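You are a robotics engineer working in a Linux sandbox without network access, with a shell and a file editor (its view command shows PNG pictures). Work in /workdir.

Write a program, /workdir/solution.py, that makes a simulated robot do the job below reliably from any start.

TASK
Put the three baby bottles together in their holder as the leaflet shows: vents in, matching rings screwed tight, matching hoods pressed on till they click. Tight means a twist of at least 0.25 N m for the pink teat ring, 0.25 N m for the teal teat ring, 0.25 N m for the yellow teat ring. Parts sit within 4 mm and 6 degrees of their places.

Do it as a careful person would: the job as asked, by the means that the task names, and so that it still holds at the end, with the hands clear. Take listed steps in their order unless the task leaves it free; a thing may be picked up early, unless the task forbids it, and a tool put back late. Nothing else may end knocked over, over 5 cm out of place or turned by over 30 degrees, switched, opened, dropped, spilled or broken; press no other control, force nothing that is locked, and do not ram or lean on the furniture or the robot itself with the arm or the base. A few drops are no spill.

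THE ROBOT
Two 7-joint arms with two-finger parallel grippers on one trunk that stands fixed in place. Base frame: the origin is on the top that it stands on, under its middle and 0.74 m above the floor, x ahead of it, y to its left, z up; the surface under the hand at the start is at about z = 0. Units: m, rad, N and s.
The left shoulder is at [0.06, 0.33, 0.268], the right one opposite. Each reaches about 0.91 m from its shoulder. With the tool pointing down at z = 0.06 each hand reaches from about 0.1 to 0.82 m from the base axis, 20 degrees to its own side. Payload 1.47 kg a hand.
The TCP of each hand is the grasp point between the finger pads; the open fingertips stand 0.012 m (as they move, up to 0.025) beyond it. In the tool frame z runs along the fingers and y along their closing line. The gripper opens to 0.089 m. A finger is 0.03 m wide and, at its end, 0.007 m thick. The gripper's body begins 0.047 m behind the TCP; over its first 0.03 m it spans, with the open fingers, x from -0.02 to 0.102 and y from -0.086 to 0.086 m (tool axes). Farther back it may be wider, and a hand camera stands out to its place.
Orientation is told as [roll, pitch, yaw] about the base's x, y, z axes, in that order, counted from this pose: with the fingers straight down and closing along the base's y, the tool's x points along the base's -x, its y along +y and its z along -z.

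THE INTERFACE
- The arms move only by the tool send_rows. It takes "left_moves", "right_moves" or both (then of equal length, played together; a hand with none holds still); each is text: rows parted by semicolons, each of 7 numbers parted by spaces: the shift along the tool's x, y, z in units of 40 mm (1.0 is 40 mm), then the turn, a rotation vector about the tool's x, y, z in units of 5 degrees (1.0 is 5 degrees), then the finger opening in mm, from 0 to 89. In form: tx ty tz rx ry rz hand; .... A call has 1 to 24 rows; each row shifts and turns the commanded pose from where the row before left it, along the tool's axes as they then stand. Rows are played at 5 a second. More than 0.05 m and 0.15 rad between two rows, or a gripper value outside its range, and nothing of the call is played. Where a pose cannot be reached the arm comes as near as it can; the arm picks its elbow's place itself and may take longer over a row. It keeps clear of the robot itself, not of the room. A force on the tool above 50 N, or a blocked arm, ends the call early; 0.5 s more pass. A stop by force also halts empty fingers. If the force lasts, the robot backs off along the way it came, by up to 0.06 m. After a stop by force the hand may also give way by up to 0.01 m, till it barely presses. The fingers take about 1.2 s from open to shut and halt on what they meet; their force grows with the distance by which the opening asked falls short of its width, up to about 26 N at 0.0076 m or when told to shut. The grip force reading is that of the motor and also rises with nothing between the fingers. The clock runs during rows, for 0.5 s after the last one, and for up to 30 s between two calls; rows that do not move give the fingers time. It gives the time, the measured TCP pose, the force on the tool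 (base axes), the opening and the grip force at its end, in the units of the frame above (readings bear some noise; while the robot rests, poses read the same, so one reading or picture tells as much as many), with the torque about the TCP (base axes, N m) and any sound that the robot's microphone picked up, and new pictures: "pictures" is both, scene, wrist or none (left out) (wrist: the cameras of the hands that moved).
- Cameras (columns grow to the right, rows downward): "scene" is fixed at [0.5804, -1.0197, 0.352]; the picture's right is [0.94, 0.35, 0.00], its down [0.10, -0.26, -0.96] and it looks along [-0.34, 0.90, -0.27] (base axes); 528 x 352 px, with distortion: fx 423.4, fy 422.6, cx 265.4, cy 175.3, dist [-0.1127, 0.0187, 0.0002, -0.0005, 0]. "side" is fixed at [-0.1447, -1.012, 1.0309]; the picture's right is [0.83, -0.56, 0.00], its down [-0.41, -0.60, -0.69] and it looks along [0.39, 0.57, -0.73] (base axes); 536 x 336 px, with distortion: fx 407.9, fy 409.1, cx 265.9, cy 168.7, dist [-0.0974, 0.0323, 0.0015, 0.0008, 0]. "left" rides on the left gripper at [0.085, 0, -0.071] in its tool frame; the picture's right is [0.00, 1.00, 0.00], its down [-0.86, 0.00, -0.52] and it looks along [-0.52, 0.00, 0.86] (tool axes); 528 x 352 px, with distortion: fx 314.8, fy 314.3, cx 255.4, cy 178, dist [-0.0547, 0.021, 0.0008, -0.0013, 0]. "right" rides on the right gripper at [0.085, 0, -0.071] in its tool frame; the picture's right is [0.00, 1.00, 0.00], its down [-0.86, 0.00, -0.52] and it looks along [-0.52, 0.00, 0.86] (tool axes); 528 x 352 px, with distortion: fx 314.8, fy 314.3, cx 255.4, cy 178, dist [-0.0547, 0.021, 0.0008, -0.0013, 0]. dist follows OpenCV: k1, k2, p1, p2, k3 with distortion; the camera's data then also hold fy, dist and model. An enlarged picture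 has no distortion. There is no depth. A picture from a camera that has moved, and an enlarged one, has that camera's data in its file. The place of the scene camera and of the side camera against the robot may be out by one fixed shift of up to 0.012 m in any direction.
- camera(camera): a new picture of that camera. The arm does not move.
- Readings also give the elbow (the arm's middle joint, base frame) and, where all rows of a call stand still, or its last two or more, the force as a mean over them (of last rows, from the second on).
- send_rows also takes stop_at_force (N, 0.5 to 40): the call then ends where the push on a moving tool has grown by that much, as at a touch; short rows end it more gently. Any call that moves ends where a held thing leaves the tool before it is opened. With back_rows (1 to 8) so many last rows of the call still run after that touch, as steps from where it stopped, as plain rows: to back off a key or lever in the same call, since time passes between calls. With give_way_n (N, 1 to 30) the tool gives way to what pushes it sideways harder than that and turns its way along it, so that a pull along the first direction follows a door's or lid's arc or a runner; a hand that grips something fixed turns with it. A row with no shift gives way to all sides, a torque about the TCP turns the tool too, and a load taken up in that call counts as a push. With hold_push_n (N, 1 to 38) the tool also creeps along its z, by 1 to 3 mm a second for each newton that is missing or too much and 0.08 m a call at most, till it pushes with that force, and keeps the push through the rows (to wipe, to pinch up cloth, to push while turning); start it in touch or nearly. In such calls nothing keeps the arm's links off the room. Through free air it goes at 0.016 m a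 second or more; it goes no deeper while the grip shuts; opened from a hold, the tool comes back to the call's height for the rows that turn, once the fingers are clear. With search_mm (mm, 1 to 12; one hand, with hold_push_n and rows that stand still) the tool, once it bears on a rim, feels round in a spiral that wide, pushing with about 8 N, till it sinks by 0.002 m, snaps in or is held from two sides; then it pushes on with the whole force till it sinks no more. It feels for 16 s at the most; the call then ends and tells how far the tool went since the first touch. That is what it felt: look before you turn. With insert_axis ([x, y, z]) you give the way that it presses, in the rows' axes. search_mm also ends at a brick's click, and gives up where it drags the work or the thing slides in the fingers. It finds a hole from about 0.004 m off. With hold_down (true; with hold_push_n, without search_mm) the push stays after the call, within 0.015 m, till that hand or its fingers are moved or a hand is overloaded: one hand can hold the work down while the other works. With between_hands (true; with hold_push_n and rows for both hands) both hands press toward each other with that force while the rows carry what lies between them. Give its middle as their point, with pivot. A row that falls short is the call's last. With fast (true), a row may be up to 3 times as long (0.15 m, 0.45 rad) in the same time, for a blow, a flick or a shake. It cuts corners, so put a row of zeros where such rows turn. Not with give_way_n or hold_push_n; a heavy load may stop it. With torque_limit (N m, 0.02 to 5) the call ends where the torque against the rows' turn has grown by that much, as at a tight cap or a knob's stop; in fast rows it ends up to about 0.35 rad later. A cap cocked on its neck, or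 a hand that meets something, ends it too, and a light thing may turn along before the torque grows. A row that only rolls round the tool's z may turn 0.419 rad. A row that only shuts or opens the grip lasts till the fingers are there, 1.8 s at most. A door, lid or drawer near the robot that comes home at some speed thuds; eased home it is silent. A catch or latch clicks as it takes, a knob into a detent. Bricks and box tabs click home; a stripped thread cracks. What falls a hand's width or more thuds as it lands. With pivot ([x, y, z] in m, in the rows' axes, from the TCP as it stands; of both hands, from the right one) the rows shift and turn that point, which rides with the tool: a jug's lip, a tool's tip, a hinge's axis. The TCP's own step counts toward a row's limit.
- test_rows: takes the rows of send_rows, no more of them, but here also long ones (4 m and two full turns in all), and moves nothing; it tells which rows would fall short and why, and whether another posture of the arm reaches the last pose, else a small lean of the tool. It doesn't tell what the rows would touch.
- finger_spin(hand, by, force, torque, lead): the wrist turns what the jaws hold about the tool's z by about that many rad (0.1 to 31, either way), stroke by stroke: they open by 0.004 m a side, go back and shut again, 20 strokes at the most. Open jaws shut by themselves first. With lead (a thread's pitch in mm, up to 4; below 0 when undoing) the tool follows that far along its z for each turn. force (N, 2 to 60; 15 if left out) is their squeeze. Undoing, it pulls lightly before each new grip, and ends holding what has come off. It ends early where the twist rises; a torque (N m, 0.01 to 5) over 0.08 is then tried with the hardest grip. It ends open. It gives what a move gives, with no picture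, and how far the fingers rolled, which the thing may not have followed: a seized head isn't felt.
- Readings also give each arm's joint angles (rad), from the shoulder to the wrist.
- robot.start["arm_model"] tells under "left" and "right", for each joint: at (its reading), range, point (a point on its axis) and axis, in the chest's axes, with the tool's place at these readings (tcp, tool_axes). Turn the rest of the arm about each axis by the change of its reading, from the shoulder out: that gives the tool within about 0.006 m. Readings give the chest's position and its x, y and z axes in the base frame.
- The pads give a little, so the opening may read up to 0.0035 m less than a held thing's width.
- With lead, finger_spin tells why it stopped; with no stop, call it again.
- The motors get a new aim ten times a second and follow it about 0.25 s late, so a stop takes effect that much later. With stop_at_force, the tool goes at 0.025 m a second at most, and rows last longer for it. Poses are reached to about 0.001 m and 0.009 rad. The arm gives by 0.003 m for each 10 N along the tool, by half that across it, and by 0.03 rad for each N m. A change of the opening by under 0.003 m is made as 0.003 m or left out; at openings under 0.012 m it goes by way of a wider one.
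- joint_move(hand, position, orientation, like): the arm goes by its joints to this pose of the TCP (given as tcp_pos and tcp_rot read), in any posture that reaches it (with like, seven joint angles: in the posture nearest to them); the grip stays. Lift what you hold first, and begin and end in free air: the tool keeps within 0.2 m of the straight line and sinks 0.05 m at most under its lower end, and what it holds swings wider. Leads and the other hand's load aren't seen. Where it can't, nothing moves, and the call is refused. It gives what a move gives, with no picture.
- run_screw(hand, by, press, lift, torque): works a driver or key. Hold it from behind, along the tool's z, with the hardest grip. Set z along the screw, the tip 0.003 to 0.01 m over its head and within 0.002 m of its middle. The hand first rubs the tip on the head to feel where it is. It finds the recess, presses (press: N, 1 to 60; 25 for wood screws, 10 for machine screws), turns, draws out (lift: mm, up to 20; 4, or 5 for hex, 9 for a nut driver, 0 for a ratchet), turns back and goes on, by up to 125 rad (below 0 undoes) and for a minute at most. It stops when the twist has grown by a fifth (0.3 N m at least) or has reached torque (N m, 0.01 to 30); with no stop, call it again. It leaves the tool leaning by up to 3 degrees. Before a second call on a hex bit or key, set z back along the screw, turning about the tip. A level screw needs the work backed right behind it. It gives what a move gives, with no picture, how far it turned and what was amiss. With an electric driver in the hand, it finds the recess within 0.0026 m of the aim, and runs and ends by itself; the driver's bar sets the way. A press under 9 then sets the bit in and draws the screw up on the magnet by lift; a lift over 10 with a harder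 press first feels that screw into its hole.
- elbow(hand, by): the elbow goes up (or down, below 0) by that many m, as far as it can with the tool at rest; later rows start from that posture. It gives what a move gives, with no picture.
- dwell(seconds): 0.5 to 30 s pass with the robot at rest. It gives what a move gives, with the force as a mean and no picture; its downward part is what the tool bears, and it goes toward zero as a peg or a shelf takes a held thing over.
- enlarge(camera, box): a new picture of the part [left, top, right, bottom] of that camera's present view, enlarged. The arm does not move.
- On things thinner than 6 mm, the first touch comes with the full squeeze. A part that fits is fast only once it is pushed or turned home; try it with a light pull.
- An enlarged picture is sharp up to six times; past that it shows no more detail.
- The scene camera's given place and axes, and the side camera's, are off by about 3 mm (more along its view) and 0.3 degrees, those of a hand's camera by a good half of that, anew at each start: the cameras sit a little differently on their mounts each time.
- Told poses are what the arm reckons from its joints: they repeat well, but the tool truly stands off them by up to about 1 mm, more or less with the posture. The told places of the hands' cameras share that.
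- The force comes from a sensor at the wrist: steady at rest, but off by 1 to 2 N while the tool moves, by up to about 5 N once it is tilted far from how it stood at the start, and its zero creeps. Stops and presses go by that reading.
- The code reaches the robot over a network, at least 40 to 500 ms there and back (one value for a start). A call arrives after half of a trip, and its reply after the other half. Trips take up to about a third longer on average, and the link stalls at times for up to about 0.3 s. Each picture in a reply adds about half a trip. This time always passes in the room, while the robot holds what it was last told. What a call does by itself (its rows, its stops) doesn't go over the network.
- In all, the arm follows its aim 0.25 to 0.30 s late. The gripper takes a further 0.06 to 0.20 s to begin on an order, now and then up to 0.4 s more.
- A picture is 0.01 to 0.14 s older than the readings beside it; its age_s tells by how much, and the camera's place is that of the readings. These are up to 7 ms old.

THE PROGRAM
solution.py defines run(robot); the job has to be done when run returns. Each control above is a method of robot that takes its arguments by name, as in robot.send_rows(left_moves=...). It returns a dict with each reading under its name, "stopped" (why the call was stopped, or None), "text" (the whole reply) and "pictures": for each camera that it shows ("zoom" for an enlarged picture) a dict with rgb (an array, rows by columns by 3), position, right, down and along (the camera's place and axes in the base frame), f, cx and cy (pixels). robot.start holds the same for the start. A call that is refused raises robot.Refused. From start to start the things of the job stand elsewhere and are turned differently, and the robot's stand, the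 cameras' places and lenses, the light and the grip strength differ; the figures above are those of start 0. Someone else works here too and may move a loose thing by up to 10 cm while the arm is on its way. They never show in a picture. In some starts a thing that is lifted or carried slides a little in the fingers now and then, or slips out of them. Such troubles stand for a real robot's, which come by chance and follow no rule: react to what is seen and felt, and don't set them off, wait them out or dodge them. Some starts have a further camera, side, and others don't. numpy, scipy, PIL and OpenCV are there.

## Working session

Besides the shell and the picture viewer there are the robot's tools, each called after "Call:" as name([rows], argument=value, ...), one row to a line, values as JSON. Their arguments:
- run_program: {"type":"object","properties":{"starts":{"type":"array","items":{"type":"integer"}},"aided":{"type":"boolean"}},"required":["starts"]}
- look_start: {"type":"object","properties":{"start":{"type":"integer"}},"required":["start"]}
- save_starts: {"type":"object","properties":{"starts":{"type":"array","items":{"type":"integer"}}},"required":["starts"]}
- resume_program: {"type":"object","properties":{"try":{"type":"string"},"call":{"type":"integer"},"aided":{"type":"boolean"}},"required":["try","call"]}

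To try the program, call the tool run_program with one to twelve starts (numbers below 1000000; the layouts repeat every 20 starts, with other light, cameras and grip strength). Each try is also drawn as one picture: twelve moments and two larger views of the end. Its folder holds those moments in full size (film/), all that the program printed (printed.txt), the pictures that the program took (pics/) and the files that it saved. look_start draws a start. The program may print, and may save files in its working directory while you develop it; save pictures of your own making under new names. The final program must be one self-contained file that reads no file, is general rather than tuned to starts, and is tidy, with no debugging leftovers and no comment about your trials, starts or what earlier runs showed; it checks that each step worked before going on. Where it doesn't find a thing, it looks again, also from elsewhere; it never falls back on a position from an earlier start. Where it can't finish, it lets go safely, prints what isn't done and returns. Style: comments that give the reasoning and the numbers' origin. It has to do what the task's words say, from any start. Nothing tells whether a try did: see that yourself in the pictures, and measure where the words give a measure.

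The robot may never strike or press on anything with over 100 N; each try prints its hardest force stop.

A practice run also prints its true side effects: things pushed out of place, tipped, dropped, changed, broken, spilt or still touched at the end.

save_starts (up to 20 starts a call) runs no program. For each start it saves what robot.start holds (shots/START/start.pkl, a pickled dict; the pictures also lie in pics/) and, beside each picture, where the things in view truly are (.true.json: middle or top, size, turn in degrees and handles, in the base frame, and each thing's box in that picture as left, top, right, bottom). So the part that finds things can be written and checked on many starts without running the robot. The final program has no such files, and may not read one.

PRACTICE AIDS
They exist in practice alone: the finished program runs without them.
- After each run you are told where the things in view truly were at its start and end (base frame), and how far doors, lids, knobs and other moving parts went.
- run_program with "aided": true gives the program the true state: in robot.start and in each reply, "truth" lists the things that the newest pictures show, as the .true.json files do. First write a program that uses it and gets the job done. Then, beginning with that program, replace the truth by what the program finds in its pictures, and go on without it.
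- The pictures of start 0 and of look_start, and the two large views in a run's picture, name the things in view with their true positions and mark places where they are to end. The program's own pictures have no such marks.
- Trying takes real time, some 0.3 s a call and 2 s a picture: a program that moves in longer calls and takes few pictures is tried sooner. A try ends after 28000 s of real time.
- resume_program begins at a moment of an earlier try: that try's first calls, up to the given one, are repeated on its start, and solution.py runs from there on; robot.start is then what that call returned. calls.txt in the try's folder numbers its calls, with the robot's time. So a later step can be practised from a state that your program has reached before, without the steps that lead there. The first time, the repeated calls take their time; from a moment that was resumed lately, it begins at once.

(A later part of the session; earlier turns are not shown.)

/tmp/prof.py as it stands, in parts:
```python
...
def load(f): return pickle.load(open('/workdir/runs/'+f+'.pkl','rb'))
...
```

Call:
run_program(starts=[0,1,2,3,4,5,6,7,8,9,10,11], aided=true)

```text
start 0: the program ran to its end; ended at 58 s after 29 calls; force stops 0; side effects: none; picture: runs/010_start0/film.png
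truly, at the start (base frame, m): bottle holder middle [0.313, -0.167, 0.016], turned -88.0 degrees; pink bottle middle [0.358, 0.124, 0.059], turned 72.0 degrees; vent tube middle [0.555, 0.246, 0.013], turned -32.0 degrees; teal bottle middle [0.243, 0.066, 0.059], turned 41.0 degrees; vent tube middle [0.43, -0.093, 0.013], turned 143.0 degrees; yellow bottle middle [0.165, -0.072, 0.059], turned 65.0 degrees; vent tube middle [0.517, -0.163, 0.013], turned -169.0 degrees; pink teat ring middle [0.076, -0.432, 0.031], turned -81.0 degrees; pink bottle hood middle [0.411, -0.531, 0.026], turned 150.0 degrees; teal teat ring middle [0.446, -0.421, 0.031], turned 90.0 degrees; teal bottle hood middle [0.169, -0.407, 0.026], turned -88.0 degrees; yellow teat ring middle [0.133, -0.169, 0.031], turned -109.0 degrees; yellow bottle hood middle [0.25, -0.503, 0.026], turned 56.0 degrees; vent stand middle [0.457, 0.115, 0.052], turned -88.0 degrees; leaflet middle [0.666, -0.167, 0.133], turned -90.0 degrees
truly, at the end (base frame, m): bottle holder middle [0.313, -0.167, 0.016], turned -88.0 degrees; pink bottle middle [0.358, 0.124, 0.059], turned 72.0 degrees; vent tube middle [0.555, 0.246, 0.013], turned -32.0 degrees; teal bottle middle [0.243, 0.066, 0.059], turned 41.0 degrees; vent tube middle [0.43, -0.093, 0.013], turned 143.0 degrees; yellow bottle middle [0.165, -0.072, 0.059], turned 65.0 degrees; vent tube middle [0.517, -0.163, 0.013], turned -169.0 degrees; pink teat ring middle [0.076, -0.432, 0.031], turned -81.0 degrees; pink bottle hood middle [0.411, -0.531, 0.026], turned 150.0 degrees; teal teat ring middle [0.446, -0.421, 0.031], turned 90.0 degrees; teal bottle hood middle [0.169, -0.407, 0.026], turned -88.0 degrees; yellow teat ring middle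 [0.133, -0.169, 0.031], turned -109.0 degrees; yellow bottle hood middle [0.25, -0.503, 0.026], turned 56.0 degrees; vent stand middle [0.457, 0.115, 0.052], turned -88.0 degrees
no look left [0.70224047 0.12356399 0.31540799]

start 1: the program ran to its end; ended at 62 s after 28 calls; force stops 0; side effects: none; picture: runs/010_start1/film.png
truly, at the start (base frame, m): bottle holder middle [0.306, -0.09, 0.016], turned -97.0 degrees; pink bottle middle [0.167, 0.142, 0.059], turned -110.0 degrees; vent tube middle [0.175, 0.468, 0.013], turned 41.0 degrees; teal bottle middle [0.285, 0.113, 0.059], turned -139.0 degrees; vent tube middle [0.33, 0.562, 0.013], turned -1.0 degrees; yellow bottle middle [0.476, 0.141, 0.059], turned 176.0 degrees; vent tube middle [0.482, 0.442, 0.013], turned 47.0 degrees; pink teat ring middle [0.354, -0.439, 0.031], turned -109.0 degrees; pink bottle hood middle [0.137, -0.221, 0.026], turned -135.0 degrees; teal teat ring middle [0.174, -0.036, 0.031], turned -93.0 degrees; teal bottle hood middle [0.452, -0.341, 0.026], turned -85.0 degrees; yellow teat ring middle [0.501, -0.01, 0.031], turned 145.0 degrees; yellow bottle hood middle [0.433, -0.227, 0.026], turned 15.0 degrees; vent stand middle [0.405, 0.396, 0.052], turned -85.0 degrees; leaflet middle [0.675, -0.039, 0.133], turned -86.0 degrees
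truly, at the end (base frame, m): bottle holder middle [0.306, -0.09, 0.016], turned -97.0 degrees; pink bottle middle [0.167, 0.142, 0.059], turned -110.0 degrees; vent tube middle [0.175, 0.468, 0.013], turned 41.0 degrees; teal bottle middle [0.285, 0.113, 0.059], turned -139.0 degrees; vent tube middle [0.33, 0.562, 0.013], turned -1.0 degrees; yellow bottle middle [0.476, 0.141, 0.059], turned 176.0 degrees; vent tube middle [0.482, 0.442, 0.013], turned 47.0 degrees; pink teat ring middle [0.354, -0.439, 0.031], turned -109.0 degrees; pink bottle hood middle [0.137, -0.221, 0.026], turned -135.0 degrees; teal teat ring middle [0.174, -0.036, 0.031], turned -93.0 degrees; teal bottle hood middle [0.452, -0.341, 0.026], turned -85.0 degrees; yellow teat ring middle [0.501, -0.01, 0.031], turned 145.0 degrees; yellow bottle hood middle [0.433, -0.227, 0.026], turned 15.0 degrees; vent stand middle [0.405, 0.396, 0.052], turned -85.0 degrees
no look left [0.64945617 0.41738714 0.31540799]

start 2: the program ran to its end; ended at 62 s after 29 calls; force stops 0; side effects: none; picture: runs/010_start2/film.png
truly, at the start (base frame, m): bottle holder middle [0.381, -0.191, 0.016], turned -22.0 degrees; pink bottle middle [0.437, -0.048, 0.059], turned -129.0 degrees; vent tube middle [0.44, 0.273, 0.013], turned -81.0 degrees; teal bottle middle [0.397, 0.378, 0.059], turned -96.0 degrees; vent tube middle [0.205, 0.236, 0.013], turned -105.0 degrees; yellow bottle middle [0.296, -0.003, 0.059], turned -80.0 degrees; vent tube middle [0.288, 0.156, 0.013], turned 116.0 degrees; pink teat ring middle [0.221, -0.501, 0.031], turned 19.0 degrees; pink bottle hood middle [0.108, -0.535, 0.026], turned -137.0 degrees; teal teat ring middle [0.272, -0.392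, 0.031], turned 72.0 degrees; teal bottle hood middle [0.469, -0.467, 0.026], turned 38.0 degrees; yellow teat ring middle [0.377, -0.436, 0.031], turned -12.0 degrees; yellow bottle hood middle [0.071, -0.224, 0.026], turned -90.0 degrees; vent stand middle [0.464, 0.138, 0.052], turned -101.0 degrees; leaflet middle [0.67, -0.127, 0.133], turned -91.0 degrees
truly, at the end (base frame, m): bottle holder middle [0.381, -0.191, 0.016], turned -22.0 degrees; pink bottle middle [0.437, -0.048, 0.059], turned -129.0 degrees; vent tube middle [0.44, 0.273, 0.013], turned -81.0 degrees; teal bottle middle [0.397, 0.378, 0.059], turned -96.0 degrees; vent tube middle [0.205, 0.236, 0.013], turned -105.0 degrees; yellow bottle middle [0.296, -0.003, 0.059], turned -80.0 degrees; vent tube middle [0.288, 0.156, 0.013], turned 116.0 degrees; pink teat ring middle [0.221, -0.501, 0.031], turned 19.0 degrees; pink bottle hood middle [0.108, -0.535, 0.026], turned -137.0 degrees; teal teat ring middle [0.272, -0.392, 0.031], turned 72.0 degrees; teal bottle hood middle [0.469, -0.467, 0.026], turned 38.0 degrees; yellow teat ring middle [0.377, -0.436, 0.031], turned -12.0 degrees; yellow bottle hood middle [0.071, -0.224, 0.026], turned -90.0 degrees; vent stand middle [0.464, 0.138, 0.052], turned -101.0 degrees
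no look left [0.70488145 0.09117739 0.31540799]

start 3: the program ran to its end; ended at 58 s after 29 calls; force stops 0; side effects: none; picture: runs/010_start3/film.png
truly, at the start (base frame, m): bottle holder middle [0.315, -0.122, 0.016], turned 91.0 degrees; pink bottle middle [0.456, -0.107, 0.059], turned -134.0 degrees; vent tube middle [0.436, -0.002, 0.013], turned -106.0 degrees; teal bottle middle [0.363, 0.359, 0.059], turned 26.0 degrees; vent tube middle [0.29, 0.228, 0.013], turned -146.0 degrees; yellow bottle middle [0.203, -0.047, 0.059], turned 41.0 degrees; vent tube middle [0.254, 0.156, 0.013], turned 89.0 degrees; pink teat ring middle [0.15, -0.156, 0.031], turned 58.0 degrees; pink bottle hood middle [0.449, -0.252, 0.026], turned 90.0 degrees; teal teat ring middle [0.358, -0.361, 0.031], turned -109.0 degrees; teal bottle hood middle [0.498, -0.36, 0.026], turned 177.0 degrees; yellow teat ring middle [0.195, -0.314, 0.031], turned -13.0 degrees; yellow bottle hood middle [0.129, -0.523, 0.026], turned -97.0 degrees; vent stand middle [0.415, 0.15, 0.052], turned -90.0 degrees; leaflet middle [0.68, -0.159, 0.133], turned -92.0 degrees
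truly, at the end (base frame, m): bottle holder middle [0.315, -0.122, 0.016], turned 91.0 degrees; pink bottle middle [0.456, -0.107, 0.059], turned -134.0 degrees; vent tube middle [0.436, -0.002, 0.013], turned -106.0 degrees; teal bottle middle [0.363, 0.359, 0.059], turned 26.0 degrees; vent tube middle [0.29, 0.228, 0.013], turned -146.0 degrees; yellow bottle middle [0.203, -0.047, 0.059], turned 41.0 degrees; vent tube middle [0.254, 0.156, 0.013], turned 89.0 degrees; pink teat ring middle [0.15, -0.156, 0.031], turned 58.0 degrees; pink bottle hood middle [0.449, -0.252, 0.026], turned 90.0 degrees; teal teat ring middle [0.358, -0.361, 0.031], turned -109.0 degrees; teal bottle hood middle [0.498, -0.36, 0.026], turned 177.0 degrees; yellow teat ring middle [0.195, -0.314, 0.031], turned -13.0 degrees; yellow bottle hood middle [0.129, -0.523, 0.026], turned -97.0 degrees; vent stand middle [0.415, 0.15, 0.052], turned -90.0 degrees
no look left [0.66038995 0.15       0.31540799]

start 4: the program ran to its end; ended at 69 s after 29 calls; force stops 0; side effects: none; picture: runs/010_start4/film.png
truly, at the start (base frame, m): bottle holder middle [0.241, -0.053, 0.016], turned 166.0 degrees; pink bottle middle [0.128, 0.127, 0.059], turned 69.0 degrees; vent tube middle [0.47, 0.169, 0.015], turned 85.0 degrees; teal bottle middle [0.313, 0.174, 0.059], turned -22.0 degrees; vent tube middle [0.339, 0.357, 0.013], turned 27.0 degrees; yellow bottle middle [0.271, 0.088, 0.059], turned -82.0 degrees; vent tube middle [0.433, -0.084, 0.013], turned 127.0 degrees; pink teat ring middle [0.361, -0.501, 0.031], turned -38.0 degrees; pink bottle hood middle [0.356, -0.378, 0.026], turned 3.0 degrees; teal teat ring middle [0.489, -0.179, 0.031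], turned 131.0 degrees; teal bottle hood middle [0.393, -0.267, 0.026], turned 37.0 degrees; yellow teat ring middle [0.189, -0.513, 0.031], turned 14.0 degrees; yellow bottle hood middle [0.27, -0.262, 0.026], turned -44.0 degrees; vent stand middle [0.457, 0.165, 0.052], turned -91.0 degrees; leaflet middle [0.688, -0.113, 0.133], turned -90.0 degrees
truly, at the end (base frame, m): bottle holder middle [0.241, -0.053, 0.016], turned 166.0 degrees; pink bottle middle [0.128, 0.127, 0.059], turned 69.0 degrees; vent tube middle [0.47, 0.169, 0.015], turned 85.0 degrees; teal bottle middle [0.313, 0.174, 0.059], turned -22.0 degrees; vent tube middle [0.339, 0.357, 0.013], turned 27.0 degrees; yellow bottle middle [0.271, 0.088, 0.059], turned -82.0 degrees; vent tube middle [0.433, -0.084, 0.013], turned 127.0 degrees; pink teat ring middle [0.361, -0.501, 0.031], turned -38.0 degrees; pink bottle hood middle [0.356, -0.378, 0.026], turned 3.0 degrees; teal teat ring middle [0.489, -0.179, 0.031], turned 131.0 degrees; teal bottle hood middle [0.393, -0.267, 0.026], turned 37.0 degrees; yellow teat ring middle [0.189, -0.513, 0.031], turned 14.0 degrees; yellow bottle hood middle [0.27, -0.262, 0.026], turned -44.0 degrees; vent stand middle [0.457, 0.165, 0.052], turned -91.0 degrees
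no look left [0.70235258 0.16071735 0.31540799]

start 5: the program ran to its end; ended at 73 s after 29 calls; force stops 0; side effects: none; picture: runs/010_start5/film.png
truly, at the start (base frame, m): bottle holder middle [0.243, -0.146, 0.016], turned -89.0 degrees; pink bottle middle [0.126, -0.07, 0.059], turned -7.0 degrees; vent tube middle [0.394, -0.057, 0.013], turned -34.0 degrees; teal bottle middle [0.329, 0.35, 0.059], turned 161.0 degrees; vent tube middle [0.214, 0.166, 0.013], turned -11.0 degrees; yellow bottle middle [0.031, 0.109, 0.059], turned -173.0 degrees; vent tube middle [0.475, -0.025, 0.013], turned -5.0 degrees; pink teat ring middle [0.088, -0.431, 0.031], turned -138.0 degrees; pink bottle hood middle [0.261, -0.458, 0.026], turned -81.0 degrees; teal teat ring middle [0.438, -0.315, 0.031], turned -55.0 degrees; teal bottle hood middle [0.354, -0.571, 0.026], turned 59.0 degrees; yellow teat ring middle [0.427, -0.42, 0.031], turned -108.0 degrees; yellow bottle hood middle [0.127, -0.208, 0.026], turned -135.0 degrees; leaflet middle [0.625, -0.078, 0.133], turned -85.0 degrees; vent stand middle [0.376, 0.108, 0.052], turned -93.0 degrees
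truly, at the end (base frame, m): bottle holder middle [0.243, -0.146, 0.016], turned -89.0 degrees; pink bottle middle [0.126, -0.07, 0.059], turned -7.0 degrees; vent tube middle [0.394, -0.057, 0.013], turned -34.0 degrees; teal bottle middle [0.329, 0.35, 0.059], turned 161.0 degrees; vent tube middle [0.214, 0.166, 0.013], turned -11.0 degrees; yellow bottle middle [0.031, 0.109, 0.059], turned -173.0 degrees; vent tube middle [0.475, -0.025, 0.013], turned -5.0 degrees; pink teat ring middle [0.088, -0.431, 0.031], turned -138.0 degrees; pink bottle hood middle [0.261, -0.458, 0.026], turned -81.0 degrees; teal teat ring middle [0.438, -0.315, 0.031], turned -55.0 degrees; teal bottle hood middle [0.354, -0.571, 0.026], turned 59.0 degrees; yellow teat ring middle [0.427, -0.42, 0.031], turned -108.0 degrees; yellow bottle hood middle [0.127, -0.208, 0.026], turned -135.0 degrees; vent stand middle [0.376, 0.108, 0.052], turned -93.0 degrees; leaflet middle [0.625, -0.078, 0.133], turned -85.0 degrees
no look left [0.62105366 0.09515728 0.31540799]

start 6: the program ran to its end; ended at 62 s after 29 calls; force stops 0; side effects: none; picture: runs/010_start6/film.png
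truly, at the start (base frame, m): bottle holder middle [0.326, -0.152, 0.016], turned -95.0 degrees; pink bottle middle [0.159, 0.178, 0.059], turned -33.0 degrees; vent tube middle [0.49, 0.257, 0.013], turned 112.0 degrees; teal bottle middle [0.338, 0.306, 0.059], turned 22.0 degrees; vent tube middle [0.184, 0.011, 0.013], turned 44.0 degrees; yellow bottle middle [0.456, -0.123, 0.059], turned -6.0 degrees; vent tube middle [0.23, -0.089, 0.013], turned -39.0 degrees; pink teat ring middle [0.344, -0.438, 0.031], turned -117.0 degrees; pink bottle hood middle [0.471, -0.252, 0.026], turned -6.0 degrees; teal teat ring middle [0.196, -0.395, 0.031], turned 138.0 degrees; teal bottle hood middle [0.509, -0.441, 0.026], turned 52.0 degrees; yellow teat ring middle [0.097, -0.504, 0.031], turned -137.0 degrees; yellow bottle hood middle [0.381, -0.576, 0.026], turned -1.0 degrees; vent stand middle [0.444, 0.115, 0.052], turned -107.0 degrees; leaflet middle [0.664, -0.032, 0.133], turned -88.0 degrees
truly, at the end (base frame, m): bottle holder middle [0.326, -0.152, 0.016], turned -95.0 degrees; pink bottle middle [0.159, 0.178, 0.059], turned -33.0 degrees; vent tube middle [0.49, 0.257, 0.013], turned 112.0 degrees; teal bottle middle [0.338, 0.306, 0.059], turned 22.0 degrees; vent tube middle [0.184, 0.011, 0.013], turned 44.0 degrees; yellow bottle middle [0.456, -0.123, 0.059], turned -6.0 degrees; vent tube middle [0.23, -0.089, 0.013], turned -39.0 degrees; pink teat ring middle [0.344, -0.438, 0.031], turned -117.0 degrees; pink bottle hood middle [0.471, -0.252, 0.026], turned -6.0 degrees; teal teat ring middle [0.196, -0.395, 0.031], turned 138.0 degrees; teal bottle hood middle [0.509, -0.441, 0.026], turned 52.0 degrees; yellow teat ring middle [0.097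, -0.504, 0.031], turned -137.0 degrees; yellow bottle hood middle [0.381, -0.576, 0.026], turned -1.0 degrees; vent stand middle [0.444, 0.115, 0.052], turned -107.0 degrees; leaflet middle [0.664, -0.032, 0.133], turned -88.0 degrees
no look left [0.67866758 0.04325492 0.31540799]

start 7: the program ran to its end; ended at 62 s after 29 calls; force stops 0; side effects: none; picture: runs/010_start7/film.png
truly, at the start (base frame, m): bottle holder middle [0.289, 0.147, 0.016], turned -174.0 degrees; pink bottle middle [0.263, 0.307, 0.059], turned 74.0 degrees; vent tube middle [0.493, 0.376, 0.013], turned 158.0 degrees; teal bottle middle [0.162, 0.455, 0.059], turned 74.0 degrees; vent tube middle [0.271, 0.563, 0.013], turned -7.0 degrees; yellow bottle middle [0.374, 0.544, 0.059], turned 88.0 degrees; vent tube middle [0.333, -0.064, 0.013], turned -145.0 degrees; pink teat ring middle [0.419, -0.137, 0.031], turned -174.0 degrees; pink bottle hood middle [0.464, 0.005, 0.026], turned -92.0 degrees; teal teat ring middle [0.101, -0.123, 0.031], turned -138.0 degrees; teal bottle hood middle [0.334, -0.362, 0.026], turned 31.0 degrees; yellow teat ring middle [0.165, 0.004, 0.031], turned -58.0 degrees; yellow bottle hood middle [0.163, -0.25, 0.026], turned 71.0 degrees; vent stand middle [0.415, 0.35, 0.052], turned -90.0 degrees; leaflet middle [0.662, 0.017, 0.133], turned -84.0 degrees
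truly, at the end (base frame, m): bottle holder middle [0.289, 0.147, 0.016], turned -174.0 degrees; pink bottle middle [0.263, 0.307, 0.059], turned 74.0 degrees; vent tube middle [0.493, 0.376, 0.013], turned 158.0 degrees; teal bottle middle [0.162, 0.455, 0.059], turned 74.0 degrees; vent tube middle [0.271, 0.563, 0.013], turned -7.0 degrees; yellow bottle middle [0.374, 0.544, 0.059], turned 88.0 degrees; vent tube middle [0.333, -0.064, 0.013], turned -145.0 degrees; pink teat ring middle [0.419, -0.137, 0.031], turned -174.0 degrees; pink bottle hood middle [0.464, 0.005, 0.026], turned -92.0 degrees; teal teat ring middle [0.101, -0.123, 0.031], turned -138.0 degrees; teal bottle hood middle [0.334, -0.362, 0.026], turned 31.0 degrees; yellow teat ring middle [0.165, 0.004, 0.031], turned -58.0 degrees; yellow bottle hood middle [0.163, -0.25, 0.026], turned 71.0 degrees; vent stand middle [0.415, 0.35, 0.052], turned -90.0 degrees
no look left [0.66038995 0.35       0.31540799]

start 8: the program ran to its end; ended at 61 s after 29 calls; force stops 0; side effects: none; picture: runs/010_start8/film.png
truly, at the start (base frame, m): bottle holder middle [0.311, -0.128, 0.016], turned -90.0 degrees; pink bottle middle [0.268, 0.09, 0.059], turned 7.0 degrees; vent tube middle [0.209, 0.189, 0.013], turned 83.0 degrees; teal bottle middle [0.359, 0.334, 0.059], turned -134.0 degrees; vent tube middle [0.195, 0.076, 0.013], turned -93.0 degrees; yellow bottle middle [0.189, -0.069, 0.059], turned -140.0 degrees; vent tube middle [0.403, -0.051, 0.013], turned 43.0 degrees; pink teat ring middle [0.317, -0.535, 0.031], turned -3.0 degrees; pink bottle hood middle [0.397, -0.366, 0.026], turned -76.0 degrees; teal teat ring middle [0.163, -0.521, 0.031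], turned 31.0 degrees; teal bottle hood middle [0.542, -0.409, 0.026], turned -122.0 degrees; yellow teat ring middle [0.286, -0.317, 0.031], turned 6.0 degrees; yellow bottle hood middle [0.164, -0.223, 0.026], turned 10.0 degrees; vent stand middle [0.415, 0.15, 0.052], turned -90.0 degrees; leaflet middle [0.634, -0.051, 0.133], turned -95.0 degrees
truly, at the end (base frame, m): bottle holder middle [0.311, -0.128, 0.016], turned -90.0 degrees; pink bottle middle [0.268, 0.09, 0.059], turned 7.0 degrees; vent tube middle [0.209, 0.189, 0.013], turned 83.0 degrees; teal bottle middle [0.359, 0.334, 0.059], turned -134.0 degrees; vent tube middle [0.195, 0.076, 0.013], turned -93.0 degrees; yellow bottle middle [0.189, -0.069, 0.059], turned -140.0 degrees; vent tube middle [0.403, -0.051, 0.013], turned 43.0 degrees; pink teat ring middle [0.317, -0.535, 0.031], turned -3.0 degrees; pink bottle hood middle [0.397, -0.366, 0.026], turned -76.0 degrees; teal teat ring middle [0.163, -0.521, 0.031], turned 31.0 degrees; teal bottle hood middle [0.542, -0.409, 0.026], turned -122.0 degrees; yellow teat ring middle [0.286, -0.317, 0.031], turned 6.0 degrees; yellow bottle hood middle [0.164, -0.223, 0.026], turned 10.0 degrees; vent stand middle [0.415, 0.15, 0.052], turned -90.0 degrees; leaflet middle [0.634, -0.051, 0.133], turned -95.0 degrees
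no look left [0.66038995 0.15       0.31540799]

start 9: the program ran to its end; ended at 65 s after 29 calls; force stops 0; side effects: none; picture: runs/010_start9/film.png
truly, at the start (base frame, m): bottle holder middle [0.333, -0.123, 0.016], turned -86.0 degrees; pink bottle middle [0.301, 0.117, 0.059], turned 90.0 degrees; vent tube middle [0.37, 0.318, 0.013], turned -114.0 degrees; teal bottle middle [0.178, 0.277, 0.059], turned -131.0 degrees; vent tube middle [0.199, -0.066, 0.013], turned 49.0 degrees; yellow bottle middle [0.23, 0.03, 0.059], turned -165.0 degrees; vent tube middle [0.398, 0.237, 0.015], turned 93.0 degrees; pink teat ring middle [0.168, -0.412, 0.031], turned 92.0 degrees; pink bottle hood middle [0.195, -0.514, 0.026], turned 102.0 degrees; teal teat ring middle [0.219, -0.264, 0.031], turned 9.0 degrees; teal bottle hood middle [0.401, -0.485, 0.026], turned 118.0 degrees; yellow teat ring middle [0.429, -0.381, 0.031], turned -29.0 degrees; yellow bottle hood middle [0.451, -0.089, 0.026], turned 171.0 degrees; vent stand middle [0.437, 0.146, 0.052], turned -87.0 degrees; leaflet middle [0.692, -0.137, 0.133], turned -89.0 degrees
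truly, at the end (base frame, m): bottle holder middle [0.333, -0.123, 0.016], turned -86.0 degrees; pink bottle middle [0.301, 0.117, 0.059], turned 90.0 degrees; vent tube middle [0.37, 0.318, 0.013], turned -114.0 degrees; teal bottle middle [0.178, 0.277, 0.059], turned -131.0 degrees; vent tube middle [0.199, -0.066, 0.013], turned 49.0 degrees; yellow bottle middle [0.23, 0.03, 0.059], turned -165.0 degrees; vent tube middle [0.398, 0.237, 0.015], turned 93.0 degrees; pink teat ring middle [0.168, -0.412, 0.031], turned 92.0 degrees; pink bottle hood middle [0.195, -0.514, 0.026], turned 102.0 degrees; teal teat ring middle [0.219, -0.264, 0.031], turned 9.0 degrees; teal bottle hood middle [0.401, -0.485, 0.026], turned 118.0 degrees; yellow teat ring middle [0.429, -0.381, 0.031], turned -29.0 degrees; yellow bottle hood middle [0.451, -0.089, 0.026], turned 171.0 degrees; vent stand middle [0.437, 0.146, 0.052], turned -87.0 degrees
no look left [0.68205366 0.15884272 0.31540799]

start 10: the program ran to its end; ended at 59 s after 29 calls; force stops 0; side effects: none; picture: runs/010_start10/film.png
truly, at the start (base frame, m): bottle holder middle [0.307, -0.135, 0.016], turned -92.0 degrees; pink bottle middle [0.161, 0.149, 0.059], turned 28.0 degrees; vent tube middle [0.299, 0.055, 0.013], turned -174.0 degrees; teal bottle middle [0.283, 0.306, 0.059], turned 6.0 degrees; vent tube middle [0.488, -0.034, 0.013], turned -80.0 degrees; yellow bottle middle [0.168, -0.188, 0.059], turned -180.0 degrees; vent tube middle [0.383, 0.012, 0.013], turned 92.0 degrees; pink teat ring middle [0.142, -0.437, 0.031], turned 159.0 degrees; pink bottle hood middle [0.368, -0.367, 0.026], turned 136.0 degrees; teal teat ring middle [0.567, -0.503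, 0.031], turned 75.0 degrees; teal bottle hood middle [0.253, -0.481, 0.026], turned -127.0 degrees; yellow teat ring middle [0.433, -0.226, 0.031], turned 36.0 degrees; yellow bottle hood middle [0.193, -0.267, 0.026], turned -79.0 degrees; vent stand middle [0.416, 0.142, 0.052], turned -92.0 degrees; leaflet middle [0.672, -0.111, 0.133], turned -86.0 degrees
truly, at the end (base frame, m): bottle holder middle [0.307, -0.135, 0.016], turned -92.0 degrees; pink bottle middle [0.161, 0.149, 0.059], turned 28.0 degrees; vent tube middle [0.299, 0.055, 0.013], turned -174.0 degrees; teal bottle middle [0.283, 0.306, 0.059], turned 6.0 degrees; vent tube middle [0.488, -0.034, 0.013], turned -80.0 degrees; yellow bottle middle [0.168, -0.188, 0.059], turned -180.0 degrees; vent tube middle [0.383, 0.012, 0.013], turned 92.0 degrees; pink teat ring middle [0.142, -0.437, 0.031], turned 159.0 degrees; pink bottle hood middle [0.368, -0.367, 0.026], turned 136.0 degrees; teal teat ring middle [0.567, -0.503, 0.031], turned 75.0 degrees; teal bottle hood middle [0.253, -0.481, 0.026], turned -127.0 degrees; yellow teat ring middle [0.433, -0.226, 0.031], turned 36.0 degrees; yellow bottle hood middle [0.193, -0.267, 0.026], turned -79.0 degrees; vent stand middle [0.416, 0.142, 0.052], turned -92.0 degrees
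no look left [0.66124047 0.13343601 0.31540799]

start 11: the program ran to its end; ended at 66 s after 28 calls; force stops 0; side effects: none; picture: runs/010_start11/film.png
truly, at the start (base frame, m): bottle holder middle [0.244, 0.009, 0.016], turned -22.0 degrees; pink bottle middle [0.288, 0.204, 0.059], turned 102.0 degrees; vent tube middle [0.473, 0.395, 0.013], turned -102.0 degrees; teal bottle middle [0.19, 0.385, 0.059], turned -153.0 degrees; vent tube middle [0.452, 0.194, 0.015], turned 112.0 degrees; yellow bottle middle [0.428, -0.014, 0.059], turned -178.0 degrees; vent tube middle [0.205, 0.267, 0.013], turned -29.0 degrees; pink teat ring middle [0.456, -0.452, 0.031], turned 113.0 degrees; pink bottle hood middle [0.392, -0.235, 0.026], turned -83.0 degrees; teal teat ring middle [0.249, -0.216, 0.031], turned -143.0 degrees; teal bottle hood middle [0.264, -0.334, 0.026], turned -142.0 degrees; yellow teat ring middle [0.517, -0.332, 0.031], turned -154.0 degrees; yellow bottle hood middle [0.361, -0.383, 0.026], turned -89.0 degrees; vent stand middle [0.415, 0.25, 0.052], turned -90.0 degrees; leaflet middle [0.659, 0.066, 0.133], turned -94.0 degrees
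truly, at the end (base frame, m): bottle holder middle [0.244, 0.009, 0.016], turned -22.0 degrees; pink bottle middle [0.288, 0.204, 0.059], turned 102.0 degrees; vent tube middle [0.473, 0.395, 0.013], turned -102.0 degrees; teal bottle middle [0.19, 0.385, 0.059], turned -153.0 degrees; vent tube middle [0.452, 0.194, 0.015], turned 112.0 degrees; yellow bottle middle [0.428, -0.014, 0.059], turned -178.0 degrees; vent tube middle [0.205, 0.267, 0.013], turned -29.0 degrees; pink teat ring middle [0.456, -0.452, 0.031], turned 113.0 degrees; pink bottle hood middle [0.392, -0.235, 0.026], turned -83.0 degrees; teal teat ring middle [0.249, -0.216, 0.031], turned -143.0 degrees; teal bottle hood middle [0.264, -0.334, 0.026], turned -142.0 degrees; yellow teat ring middle [0.517, -0.332, 0.031], turned -154.0 degrees; yellow bottle hood middle [0.361, -0.383, 0.026], turned -89.0 degrees; vent stand middle [0.415, 0.25, 0.052], turned -90.0 degrees; leaflet middle [0.659, 0.066, 0.133], turned -94.0 degrees
no look left [0.66038995 0.25       0.31540799]
```

Call:
run_program(starts=[12,13,14,15,16,17,18,19], aided=true)

```text
start 12: the program ran to its end; ended at 67 s after 27 calls; force stops 0; side effects: none; picture: runs/011_start12/film.png
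truly, at the start (base frame, m): bottle holder middle [0.235, -0.058, 0.016], turned 158.0 degrees; pink bottle middle [0.456, -0.066, 0.059], turned 9.0 degrees; vent tube middle [0.297, 0.363, 0.057], turned -122.0 degrees; teal bottle middle [0.082, 0.202, 0.059], turned 36.0 degrees; vent tube middle [0.274, 0.3, 0.015], turned -82.0 degrees; yellow bottle middle [0.184, 0.104, 0.059], turned -37.0 degrees; vent tube middle [0.449, 0.296, 0.013], turned 20.0 degrees; pink teat ring middle [0.086, -0.501, 0.031], turned -134.0 degrees; pink bottle hood middle [0.434, -0.359, 0.026], turned 112.0 degrees; teal teat ring middle [0.235, -0.375, 0.031], turned -177.0 degrees; teal bottle hood middle [0.332, -0.532, 0.026], turned 29.0 degrees; yellow teat ring middle [0.309, -0.263, 0.031], turned 108.0 degrees; yellow bottle hood middle [0.192, -0.267, 0.026], turned -140.0 degrees; vent stand middle [0.314, 0.243, 0.052], turned -95.0 degrees; leaflet middle [0.627, -0.016, 0.133], turned -86.0 degrees
truly, at the end (base frame, m): bottle holder middle [0.235, -0.058, 0.016], turned 158.0 degrees; pink bottle middle [0.456, -0.066, 0.059], turned 9.0 degrees; vent tube middle [0.297, 0.363, 0.057], turned -122.0 degrees; teal bottle middle [0.082, 0.202, 0.059], turned 36.0 degrees; vent tube middle [0.274, 0.3, 0.015], turned -82.0 degrees; yellow bottle middle [0.184, 0.104, 0.059], turned -37.0 degrees; vent tube middle [0.449, 0.296, 0.013], turned 20.0 degrees; pink teat ring middle [0.086, -0.501, 0.031], turned -134.0 degrees; pink bottle hood middle [0.434, -0.359, 0.026], turned 112.0 degrees; teal teat ring middle [0.235, -0.375, 0.031], turned -177.0 degrees; teal bottle hood middle [0.332, -0.532, 0.026], turned 29.0 degrees; yellow teat ring middle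 [0.309, -0.263, 0.031], turned 108.0 degrees; yellow bottle hood middle [0.192, -0.267, 0.026], turned -140.0 degrees; vent stand middle [0.314, 0.243, 0.052], turned -95.0 degrees
no look left [0.06954383 0.26438714 0.31540799]
no look left [0.55845617 0.22161286 0.31540799]

start 13: the program ran to its end; ended at 61 s after 29 calls; force stops 0; side effects: none; picture: runs/011_start13/film.png
truly, at the start (base frame, m): bottle holder middle [0.306, -0.123, 0.016], turned -87.0 degrees; pink bottle middle [0.28, 0.165, 0.059], turned -110.0 degrees; vent tube middle [0.306, 0.086, 0.016], turned 96.0 degrees; teal bottle middle [0.161, 0.25, 0.059], turned -98.0 degrees; vent tube middle [0.497, -0.029, 0.013], turned 15.0 degrees; yellow bottle middle [0.209, 0.065, 0.059], turned 94.0 degrees; vent tube middle [0.413, -0.069, 0.013], turned 139.0 degrees; pink teat ring middle [0.334, -0.477, 0.031], turned -150.0 degrees; pink bottle hood middle [0.444, -0.166, 0.026], turned 162.0 degrees; teal teat ring middle [0.241, -0.514, 0.031], turned -6.0 degrees; teal bottle hood middle [0.501, -0.505, 0.026], turned -60.0 degrees; yellow teat ring middle [0.161, -0.195, 0.031], turned 170.0 degrees; yellow bottle hood middle [0.414, -0.286, 0.026], turned -109.0 degrees; leaflet middle [0.662, -0.233, 0.133], turned -88.0 degrees; vent stand middle [0.379, 0.149, 0.052], turned -90.0 degrees
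truly, at the end (base frame, m): bottle holder middle [0.306, -0.123, 0.016], turned -87.0 degrees; pink bottle middle [0.28, 0.165, 0.059], turned -110.0 degrees; vent tube middle [0.306, 0.086, 0.016], turned 96.0 degrees; teal bottle middle [0.161, 0.25, 0.059], turned -98.0 degrees; vent tube middle [0.497, -0.029, 0.013], turned 15.0 degrees; yellow bottle middle [0.209, 0.065, 0.059], turned 94.0 degrees; vent tube middle [0.413, -0.069, 0.013], turned 139.0 degrees; pink teat ring middle [0.334, -0.477, 0.031], turned -150.0 degrees; pink bottle hood middle [0.444, -0.166, 0.026], turned 162.0 degrees; teal teat ring middle [0.241, -0.514, 0.031], turned -6.0 degrees; teal bottle hood middle [0.501, -0.505, 0.026], turned -60.0 degrees; yellow teat ring middle [0.161, -0.195, 0.031], turned 170.0 degrees; yellow bottle hood middle [0.414, -0.286, 0.026], turned -109.0 degrees; vent stand middle [0.379, 0.149, 0.052], turned -90.0 degrees
no look left [0.62438995 0.149      0.31540799]

start 14: the program ran to its end; ended at 59 s after 29 calls; force stops 0; side effects: none; picture: runs/011_start14/film.png
truly, at the start (base frame, m): bottle holder middle [0.332, 0.096, 0.016], turned -89.0 degrees; pink bottle middle [0.266, 0.339, 0.059], turned -55.0 degrees; vent tube middle [0.466, 0.358, 0.013], turned 138.0 degrees; teal bottle middle [0.236, 0.484, 0.059], turned 162.0 degrees; vent tube middle [0.431, 0.517, 0.013], turned 91.0 degrees; yellow bottle middle [0.483, 0.221, 0.059], turned -149.0 degrees; vent tube middle [0.229, 0.132, 0.013], turned -128.0 degrees; pink teat ring middle [0.261, -0.321, 0.031], turned -140.0 degrees; pink bottle hood middle [0.29, -0.088, 0.026], turned -83.0 degrees; teal teat ring middle [0.093, -0.187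, 0.031], turned -40.0 degrees; teal bottle hood middle [0.435, -0.333, 0.026], turned -72.0 degrees; yellow teat ring middle [0.261, -0.19, 0.031], turned -3.0 degrees; yellow bottle hood middle [0.456, 0.023, 0.026], turned 145.0 degrees; vent stand middle [0.382, 0.394, 0.052], turned -89.0 degrees; leaflet middle [0.674, 0.131, 0.133], turned -87.0 degrees
truly, at the end (base frame, m): bottle holder middle [0.332, 0.096, 0.016], turned -89.0 degrees; pink bottle middle [0.266, 0.339, 0.059], turned -55.0 degrees; vent tube middle [0.466, 0.358, 0.013], turned 138.0 degrees; teal bottle middle [0.236, 0.484, 0.059], turned 162.0 degrees; vent tube middle [0.431, 0.517, 0.013], turned 91.0 degrees; yellow bottle middle [0.483, 0.221, 0.059], turned -149.0 degrees; vent tube middle [0.229, 0.132, 0.013], turned -128.0 degrees; pink teat ring middle [0.261, -0.321, 0.031], turned -140.0 degrees; pink bottle hood middle [0.29, -0.088, 0.026], turned -83.0 degrees; teal teat ring middle [0.093, -0.187, 0.031], turned -40.0 degrees; teal bottle hood middle [0.435, -0.333, 0.026], turned -72.0 degrees; yellow teat ring middle [0.261, -0.19, 0.031], turned -3.0 degrees; yellow bottle hood middle [0.456, 0.023, 0.026], turned 145.0 degrees; vent stand middle [0.382, 0.394, 0.052], turned -89.0 degrees
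no look left [0.62735258 0.39828265 0.31540799]

start 15: the program ran to its end; ended at 59 s after 29 calls; force stops 0; side effects: none; picture: runs/011_start15/film.png
truly, at the start (base frame, m): bottle holder middle [0.134, -0.037, 0.016], turned 84.0 degrees; pink bottle middle [0.205, 0.344, 0.059], turned 56.0 degrees; vent tube middle [0.341, 0.334, 0.013], turned -38.0 degrees; teal bottle middle [0.139, 0.225, 0.059], turned 168.0 degrees; vent tube middle [0.358, -0.007, 0.013], turned -36.0 degrees; yellow bottle middle [0.273, -0.077, 0.059], turned 96.0 degrees; vent tube middle [0.284, -0.156, 0.013], turned 94.0 degrees; pink teat ring middle [0.28, -0.559, 0.031], turned 25.0 degrees; pink bottle hood middle [0.175, -0.578, 0.026], turned -39.0 degrees; teal teat ring middle [0.22, -0.291, 0.031], turned -162.0 degrees; teal bottle hood middle [0.477, -0.512, 0.026], turned 115.0 degrees; yellow teat ring middle [0.168, -0.469, 0.031], turned -148.0 degrees; yellow bottle hood middle [0.35, -0.377, 0.026], turned 173.0 degrees; leaflet middle [0.563, -0.094, 0.133], turned -85.0 degrees; vent stand middle [0.349, 0.185, 0.052], turned -100.0 degrees
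truly, at the end (base frame, m): bottle holder middle [0.134, -0.037, 0.016], turned 84.0 degrees; pink bottle middle [0.205, 0.344, 0.059], turned 56.0 degrees; vent tube middle [0.341, 0.334, 0.013], turned -38.0 degrees; teal bottle middle [0.139, 0.225, 0.059], turned 168.0 degrees; vent tube middle [0.358, -0.007, 0.013], turned -36.0 degrees; yellow bottle middle [0.273, -0.077, 0.059], turned 96.0 degrees; vent tube middle [0.284, -0.156, 0.013], turned 94.0 degrees; pink teat ring middle [0.28, -0.559, 0.031], turned 25.0 degrees; pink bottle hood middle [0.175, -0.578, 0.026], turned -39.0 degrees; teal teat ring middle [0.22, -0.291, 0.031], turned -162.0 degrees; teal bottle hood middle [0.477, -0.512, 0.026], turned 115.0 degrees; yellow teat ring middle [0.168, -0.469, 0.031], turned -148.0 degrees; yellow bottle hood middle [0.35, -0.377, 0.026], turned 173.0 degrees; vent stand middle [0.349, 0.185, 0.052], turned -100.0 degrees
no look left [0.59066193 0.14238848 0.31540799]

start 16: the program ran to its end; ended at 58 s after 29 calls; force stops 0; side effects: none; picture: runs/011_start16/film.png
truly, at the start (base frame, m): bottle holder middle [0.29, -0.171, 0.016], turned 96.0 degrees; pink bottle middle [0.18, -0.022, 0.059], turned 94.0 degrees; vent tube middle [0.121, 0.153, 0.013], turned -128.0 degrees; teal bottle middle [0.153, 0.092, 0.059], turned 112.0 degrees; vent tube middle [0.526, 0.135, 0.013], turned 105.0 degrees; yellow bottle middle [0.458, -0.11, 0.059], turned 107.0 degrees; vent tube middle [0.271, 0.325, 0.013], turned -177.0 degrees; pink teat ring middle [0.465, -0.444, 0.031], turned 84.0 degrees; pink bottle hood middle [0.42, -0.339, 0.026], turned 15.0 degrees; teal teat ring middle [0.275, -0.411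, 0.031], turned 130.0 degrees; teal bottle hood middle [0.456, -0.235, 0.026], turned -33.0 degrees; yellow teat ring middle [0.538, -0.568, 0.031], turned 119.0 degrees; yellow bottle hood middle [0.378, -0.565, 0.026], turned 88.0 degrees; leaflet middle [0.635, -0.199, 0.133], turned -96.0 degrees; vent stand middle [0.397, 0.134, 0.052], turned -91.0 degrees
truly, at the end (base frame, m): bottle holder middle [0.29, -0.171, 0.016], turned 96.0 degrees; pink bottle middle [0.18, -0.022, 0.059], turned 94.0 degrees; vent tube middle [0.121, 0.153, 0.013], turned -128.0 degrees; teal bottle middle [0.153, 0.092, 0.059], turned 112.0 degrees; vent tube middle [0.526, 0.135, 0.013], turned 105.0 degrees; yellow bottle middle [0.458, -0.11, 0.059], turned 107.0 degrees; vent tube middle [0.271, 0.325, 0.013], turned -177.0 degrees; pink teat ring middle [0.465, -0.444, 0.031], turned 84.0 degrees; pink bottle hood middle [0.42, -0.339, 0.026], turned 15.0 degrees; teal teat ring middle [0.275, -0.411, 0.031], turned 130.0 degrees; teal bottle hood middle [0.456, -0.235, 0.026], turned -33.0 degrees; yellow teat ring middle [0.538, -0.568, 0.031], turned 119.0 degrees; yellow bottle hood middle [0.378, -0.565, 0.026], turned 88.0 degrees; vent stand middle [0.397, 0.134, 0.052], turned -91.0 degrees
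no look left [0.64235258 0.12971735 0.31540799]

start 17: the program ran to its end; ended at 64 s after 29 calls; force stops 0; side effects: none; picture: runs/011_start17/film.png
truly, at the start (base frame, m): bottle holder middle [0.341, -0.014, 0.016], turned 99.0 degrees; pink bottle middle [0.267, 0.331, 0.059], turned 38.0 degrees; vent tube middle [0.118, 0.453, 0.013], turned -143.0 degrees; teal bottle middle [0.178, 0.419, 0.059], turned -90.0 degrees; vent tube middle [0.396, 0.489, 0.013], turned -40.0 degrees; yellow bottle middle [0.209, 0.13, 0.059], turned -133.0 degrees; vent tube middle [0.462, -0.024, 0.013], turned 88.0 degrees; pink teat ring middle [0.329, -0.328, 0.031], turned -129.0 degrees; pink bottle hood middle [0.169, 0.01, 0.026], turned -26.0 degrees; teal teat ring middle [0.304, -0.216, 0.031], turned -5.0 degrees; teal bottle hood middle [0.373, -0.467, 0.026], turned -68.0 degrees; yellow teat ring middle [0.437, -0.209, 0.031], turned 143.0 degrees; yellow bottle hood middle [0.49, 0.052, 0.026], turned 153.0 degrees; vent stand middle [0.415, 0.3, 0.052], turned -90.0 degrees; leaflet middle [0.658, 0.014, 0.133], turned -92.0 degrees
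truly, at the end (base frame, m): bottle holder middle [0.341, -0.014, 0.016], turned 99.0 degrees; pink bottle middle [0.267, 0.331, 0.059], turned 38.0 degrees; vent tube middle [0.118, 0.453, 0.013], turned -143.0 degrees; teal bottle middle [0.178, 0.419, 0.059], turned -90.0 degrees; vent tube middle [0.396, 0.489, 0.013], turned -40.0 degrees; yellow bottle middle [0.209, 0.13, 0.059], turned -133.0 degrees; vent tube middle [0.462, -0.024, 0.013], turned 88.0 degrees; pink teat ring middle [0.329, -0.328, 0.031], turned -129.0 degrees; pink bottle hood middle [0.169, 0.01, 0.026], turned -26.0 degrees; teal teat ring middle [0.304, -0.216, 0.031], turned -5.0 degrees; teal bottle hood middle [0.373, -0.467, 0.026], turned -68.0 degrees; yellow teat ring middle [0.437, -0.209, 0.031], turned 143.0 degrees; yellow bottle hood middle [0.49, 0.052, 0.026], turned 153.0 degrees; vent stand middle [0.415, 0.3, 0.052], turned -90.0 degrees
no look left [0.66038995 0.3        0.31540799]

start 18: the program ran to its end; ended at 71 s after 28 calls; force stops 0; side effects: none; picture: runs/011_start18/film.png
truly, at the start (base frame, m): bottle holder middle [0.209, -0.065, 0.016], turned 55.0 degrees; pink bottle middle [0.268, 0.286, 0.059], turned -79.0 degrees; vent tube middle [0.417, 0.085, 0.013], turned -97.0 degrees; teal bottle middle [0.22, 0.406, 0.059], turned 146.0 degrees; vent tube middle [0.511, 0.003, 0.013], turned -58.0 degrees; yellow bottle middle [0.438, 0.439, 0.059], turned 41.0 degrees; vent tube middle [0.283, 0.171, 0.013], turned -128.0 degrees; pink teat ring middle [0.308, -0.317, 0.031], turned -17.0 degrees; pink bottle hood middle [0.195, -0.264, 0.026], turned 136.0 degrees; teal teat ring middle [0.404, -0.142, 0.031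], turned 167.0 degrees; teal bottle hood middle [0.474, -0.483, 0.026], turned 83.0 degrees; yellow teat ring middle [0.578, -0.283, 0.031], turned -56.0 degrees; yellow bottle hood middle [0.446, -0.271, 0.026], turned -6.0 degrees; vent stand middle [0.415, 0.25, 0.052], turned -90.0 degrees; leaflet middle [0.669, 0.016, 0.133], turned -92.0 degrees
truly, at the end (base frame, m): bottle holder middle [0.209, -0.065, 0.016], turned 55.0 degrees; pink bottle middle [0.268, 0.286, 0.059], turned -79.0 degrees; vent tube middle [0.417, 0.085, 0.013], turned -97.0 degrees; teal bottle middle [0.22, 0.406, 0.059], turned 146.0 degrees; vent tube middle [0.511, 0.003, 0.013], turned -58.0 degrees; yellow bottle middle [0.438, 0.439, 0.059], turned 41.0 degrees; vent tube middle [0.283, 0.171, 0.013], turned -128.0 degrees; pink teat ring middle [0.308, -0.317, 0.031], turned -17.0 degrees; pink bottle hood middle [0.195, -0.264, 0.026], turned 136.0 degrees; teal teat ring middle [0.404, -0.142, 0.031], turned 167.0 degrees; teal bottle hood middle [0.474, -0.483, 0.026], turned 83.0 degrees; yellow teat ring middle [0.578, -0.283, 0.031], turned -56.0 degrees; yellow bottle hood middle [0.446, -0.271, 0.026], turned -6.0 degrees; vent stand middle [0.415, 0.25, 0.052], turned -90.0 degrees
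no look left [0.66038995 0.25       0.31540799]

start 19: the program ran to its end; ended at 65 s after 29 calls; force stops 0; side effects: none; picture: runs/011_start19/film.png
truly, at the start (base frame, m): bottle holder middle [0.321, -0.133, 0.016], turned -88.0 degrees; pink bottle middle [0.327, 0.181, 0.059], turned -150.0 degrees; vent tube middle [0.44, 0.298, 0.013], turned -92.0 degrees; teal bottle middle [0.241, 0.276, 0.059], turned 103.0 degrees; vent tube middle [0.287, 0.062, 0.013], turned -29.0 degrees; yellow bottle middle [0.465, -0.065, 0.059], turned -100.0 degrees; vent tube middle [0.174, 0.059, 0.013], turned 123.0 degrees; pink teat ring middle [0.417, -0.466, 0.031], turned 175.0 degrees; pink bottle hood middle [0.211, -0.339, 0.026], turned 110.0 degrees; teal teat ring middle [0.402, -0.329, 0.031], turned 105.0 degrees; teal bottle hood middle [0.272, -0.459, 0.026], turned -50.0 degrees; yellow teat ring middle [0.18, -0.188, 0.031], turned 59.0 degrees; yellow bottle hood middle [0.497, -0.279, 0.026], turned 150.0 degrees; vent stand middle [0.444, 0.176, 0.052], turned -82.0 degrees; leaflet middle [0.669, -0.201, 0.133], turned -92.0 degrees
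truly, at the end (base frame, m): bottle holder middle [0.321, -0.133, 0.016], turned -88.0 degrees; pink bottle middle [0.327, 0.181, 0.059], turned -150.0 degrees; vent tube middle [0.44, 0.298, 0.013], turned -92.0 degrees; teal bottle middle [0.241, 0.276, 0.059], turned 103.0 degrees; vent tube middle [0.287, 0.062, 0.013], turned -29.0 degrees; yellow bottle middle [0.465, -0.065, 0.059], turned -100.0 degrees; vent tube middle [0.174, 0.059, 0.013], turned 123.0 degrees; pink teat ring middle [0.417, -0.466, 0.031], turned 175.0 degrees; pink bottle hood middle [0.211, -0.339, 0.026], turned 110.0 degrees; teal teat ring middle [0.402, -0.329, 0.031], turned 105.0 degrees; teal bottle hood middle [0.272, -0.459, 0.026], turned -50.0 degrees; yellow teat ring middle [0.18, -0.188, 0.031], turned 59.0 degrees; yellow bottle hood middle [0.497, -0.279, 0.026], turned 150.0 degrees; vent stand middle [0.444, 0.176, 0.052], turned -82.0 degrees
no look left [0.68700184 0.21015168 0.31540799]
```

```bash
cd /workdir && mkdir -p data && for s in $(seq 0 11); do cp runs/010_start$s/views.pkl data/v$s.pkl; done; for s in $(seq 12 19); do cp runs/011_start$s/views.pkl data/v$s.pkl; done; ls runs/010_start4 runs/010_start4/pics; du -sh runs data; df -h . | tail -1; cat tools/cat.py
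python3 - <<'E'
import pickle,numpy as np,cv2
for s in (4,):
    V=pickle.load(open(f'data/v{s}.pkl','rb'))
    ims=[v['pic']['rgb'] for v in V]
    while len(ims)%3: ims.append(np.zeros_like(ims[0]))
    im=np.vstack([np.hstack(ims[i:i+3]) for i in range(0,len(ims),3)])
    cv2.imwrite(f'out/surv{s}.png',im[...,::-1])
    print(V[0]['pic'].keys()); print(V[-1]['truth'][:3])
E
```

```text
runs/010_start4:
calls.txt
film
film.png
pics
printed.txt
solution.py
views.pkl

runs/010_start4/pics:
000_left.json
000_left.png
000_right.json
000_right.png
000_scene.json
000_scene.png
000_side.json
000_side.png
007_right.json
007_right.png
010_right.json
010_right.png
012_right.json
012_right.png
015_right.json
015_right.png
018_right.json
018_right.png
024_left.json
024_left.png
027_left.json
027_left.png
029_left.json
029_left.png
032_left.json
032_left.png
035_left.json
035_left.png
037_left.json
037_left.png
040_left.json
040_left.png
396M	runs
129M	data
/dev/vda        252G  2.0G   80G   3% /
import cv2,sys,numpy as np
# cat.py out ncol scale files...
out,nc,sc=sys.argv[1],int(sys.argv[2]),float(sys.argv[3])
ims=[cv2.imread(f) for f in sys.argv[4:]]
ims=[cv2.resize(i,None,fx=sc,fy=sc,interpolation=cv2.INTER_CUBIC if sc>1 else cv2.INTER_AREA) for i in ims]
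H=max(i.shape[0] for i in ims);W=max(i.shape[1] for i in ims)
ims=[np.pad(i,((0,H-i.shape[0]),(0,W-i.shape[1]),(0,0))) for i in ims]
while len(ims)%nc: ims.append(np.zeros_like(ims[0]))
cv2.imwrite(out,np.vstack([np.hstack(ims[i:i+nc]) for i in range(0,len(ims),nc)]))
dict_keys(['position', 'right', 'down', 'along', 'f', 'cx', 'cy', 'fy', 'dist', 'model', 'age_s', 'rgb'])
[{'name': 'bottle holder', 'centre': [0.241, -0.053, 0.016], 'size': [0.256, 0.084, 0.032], 'yaw': 166.0, 'tilt': 0, 'foot_top_z': [0.0, 0.032]}, {'name': 'pink bottle', 'centre': [0.128, 0.127, 0.059], 'size': [0.056, 0.056, 0.118], 'yaw': 69.0, 'tilt': 0, 'foot_top_z': [0.0, 0.118]}, {'name': 'vent tube', 'centre': [0.47, 0.169, 0.015], 'size': [0.042, 0.042, 0.103], 'yaw': 85.0, 'tilt': 83, 'foot_top_z': [-0.016, 0.047]}]
```

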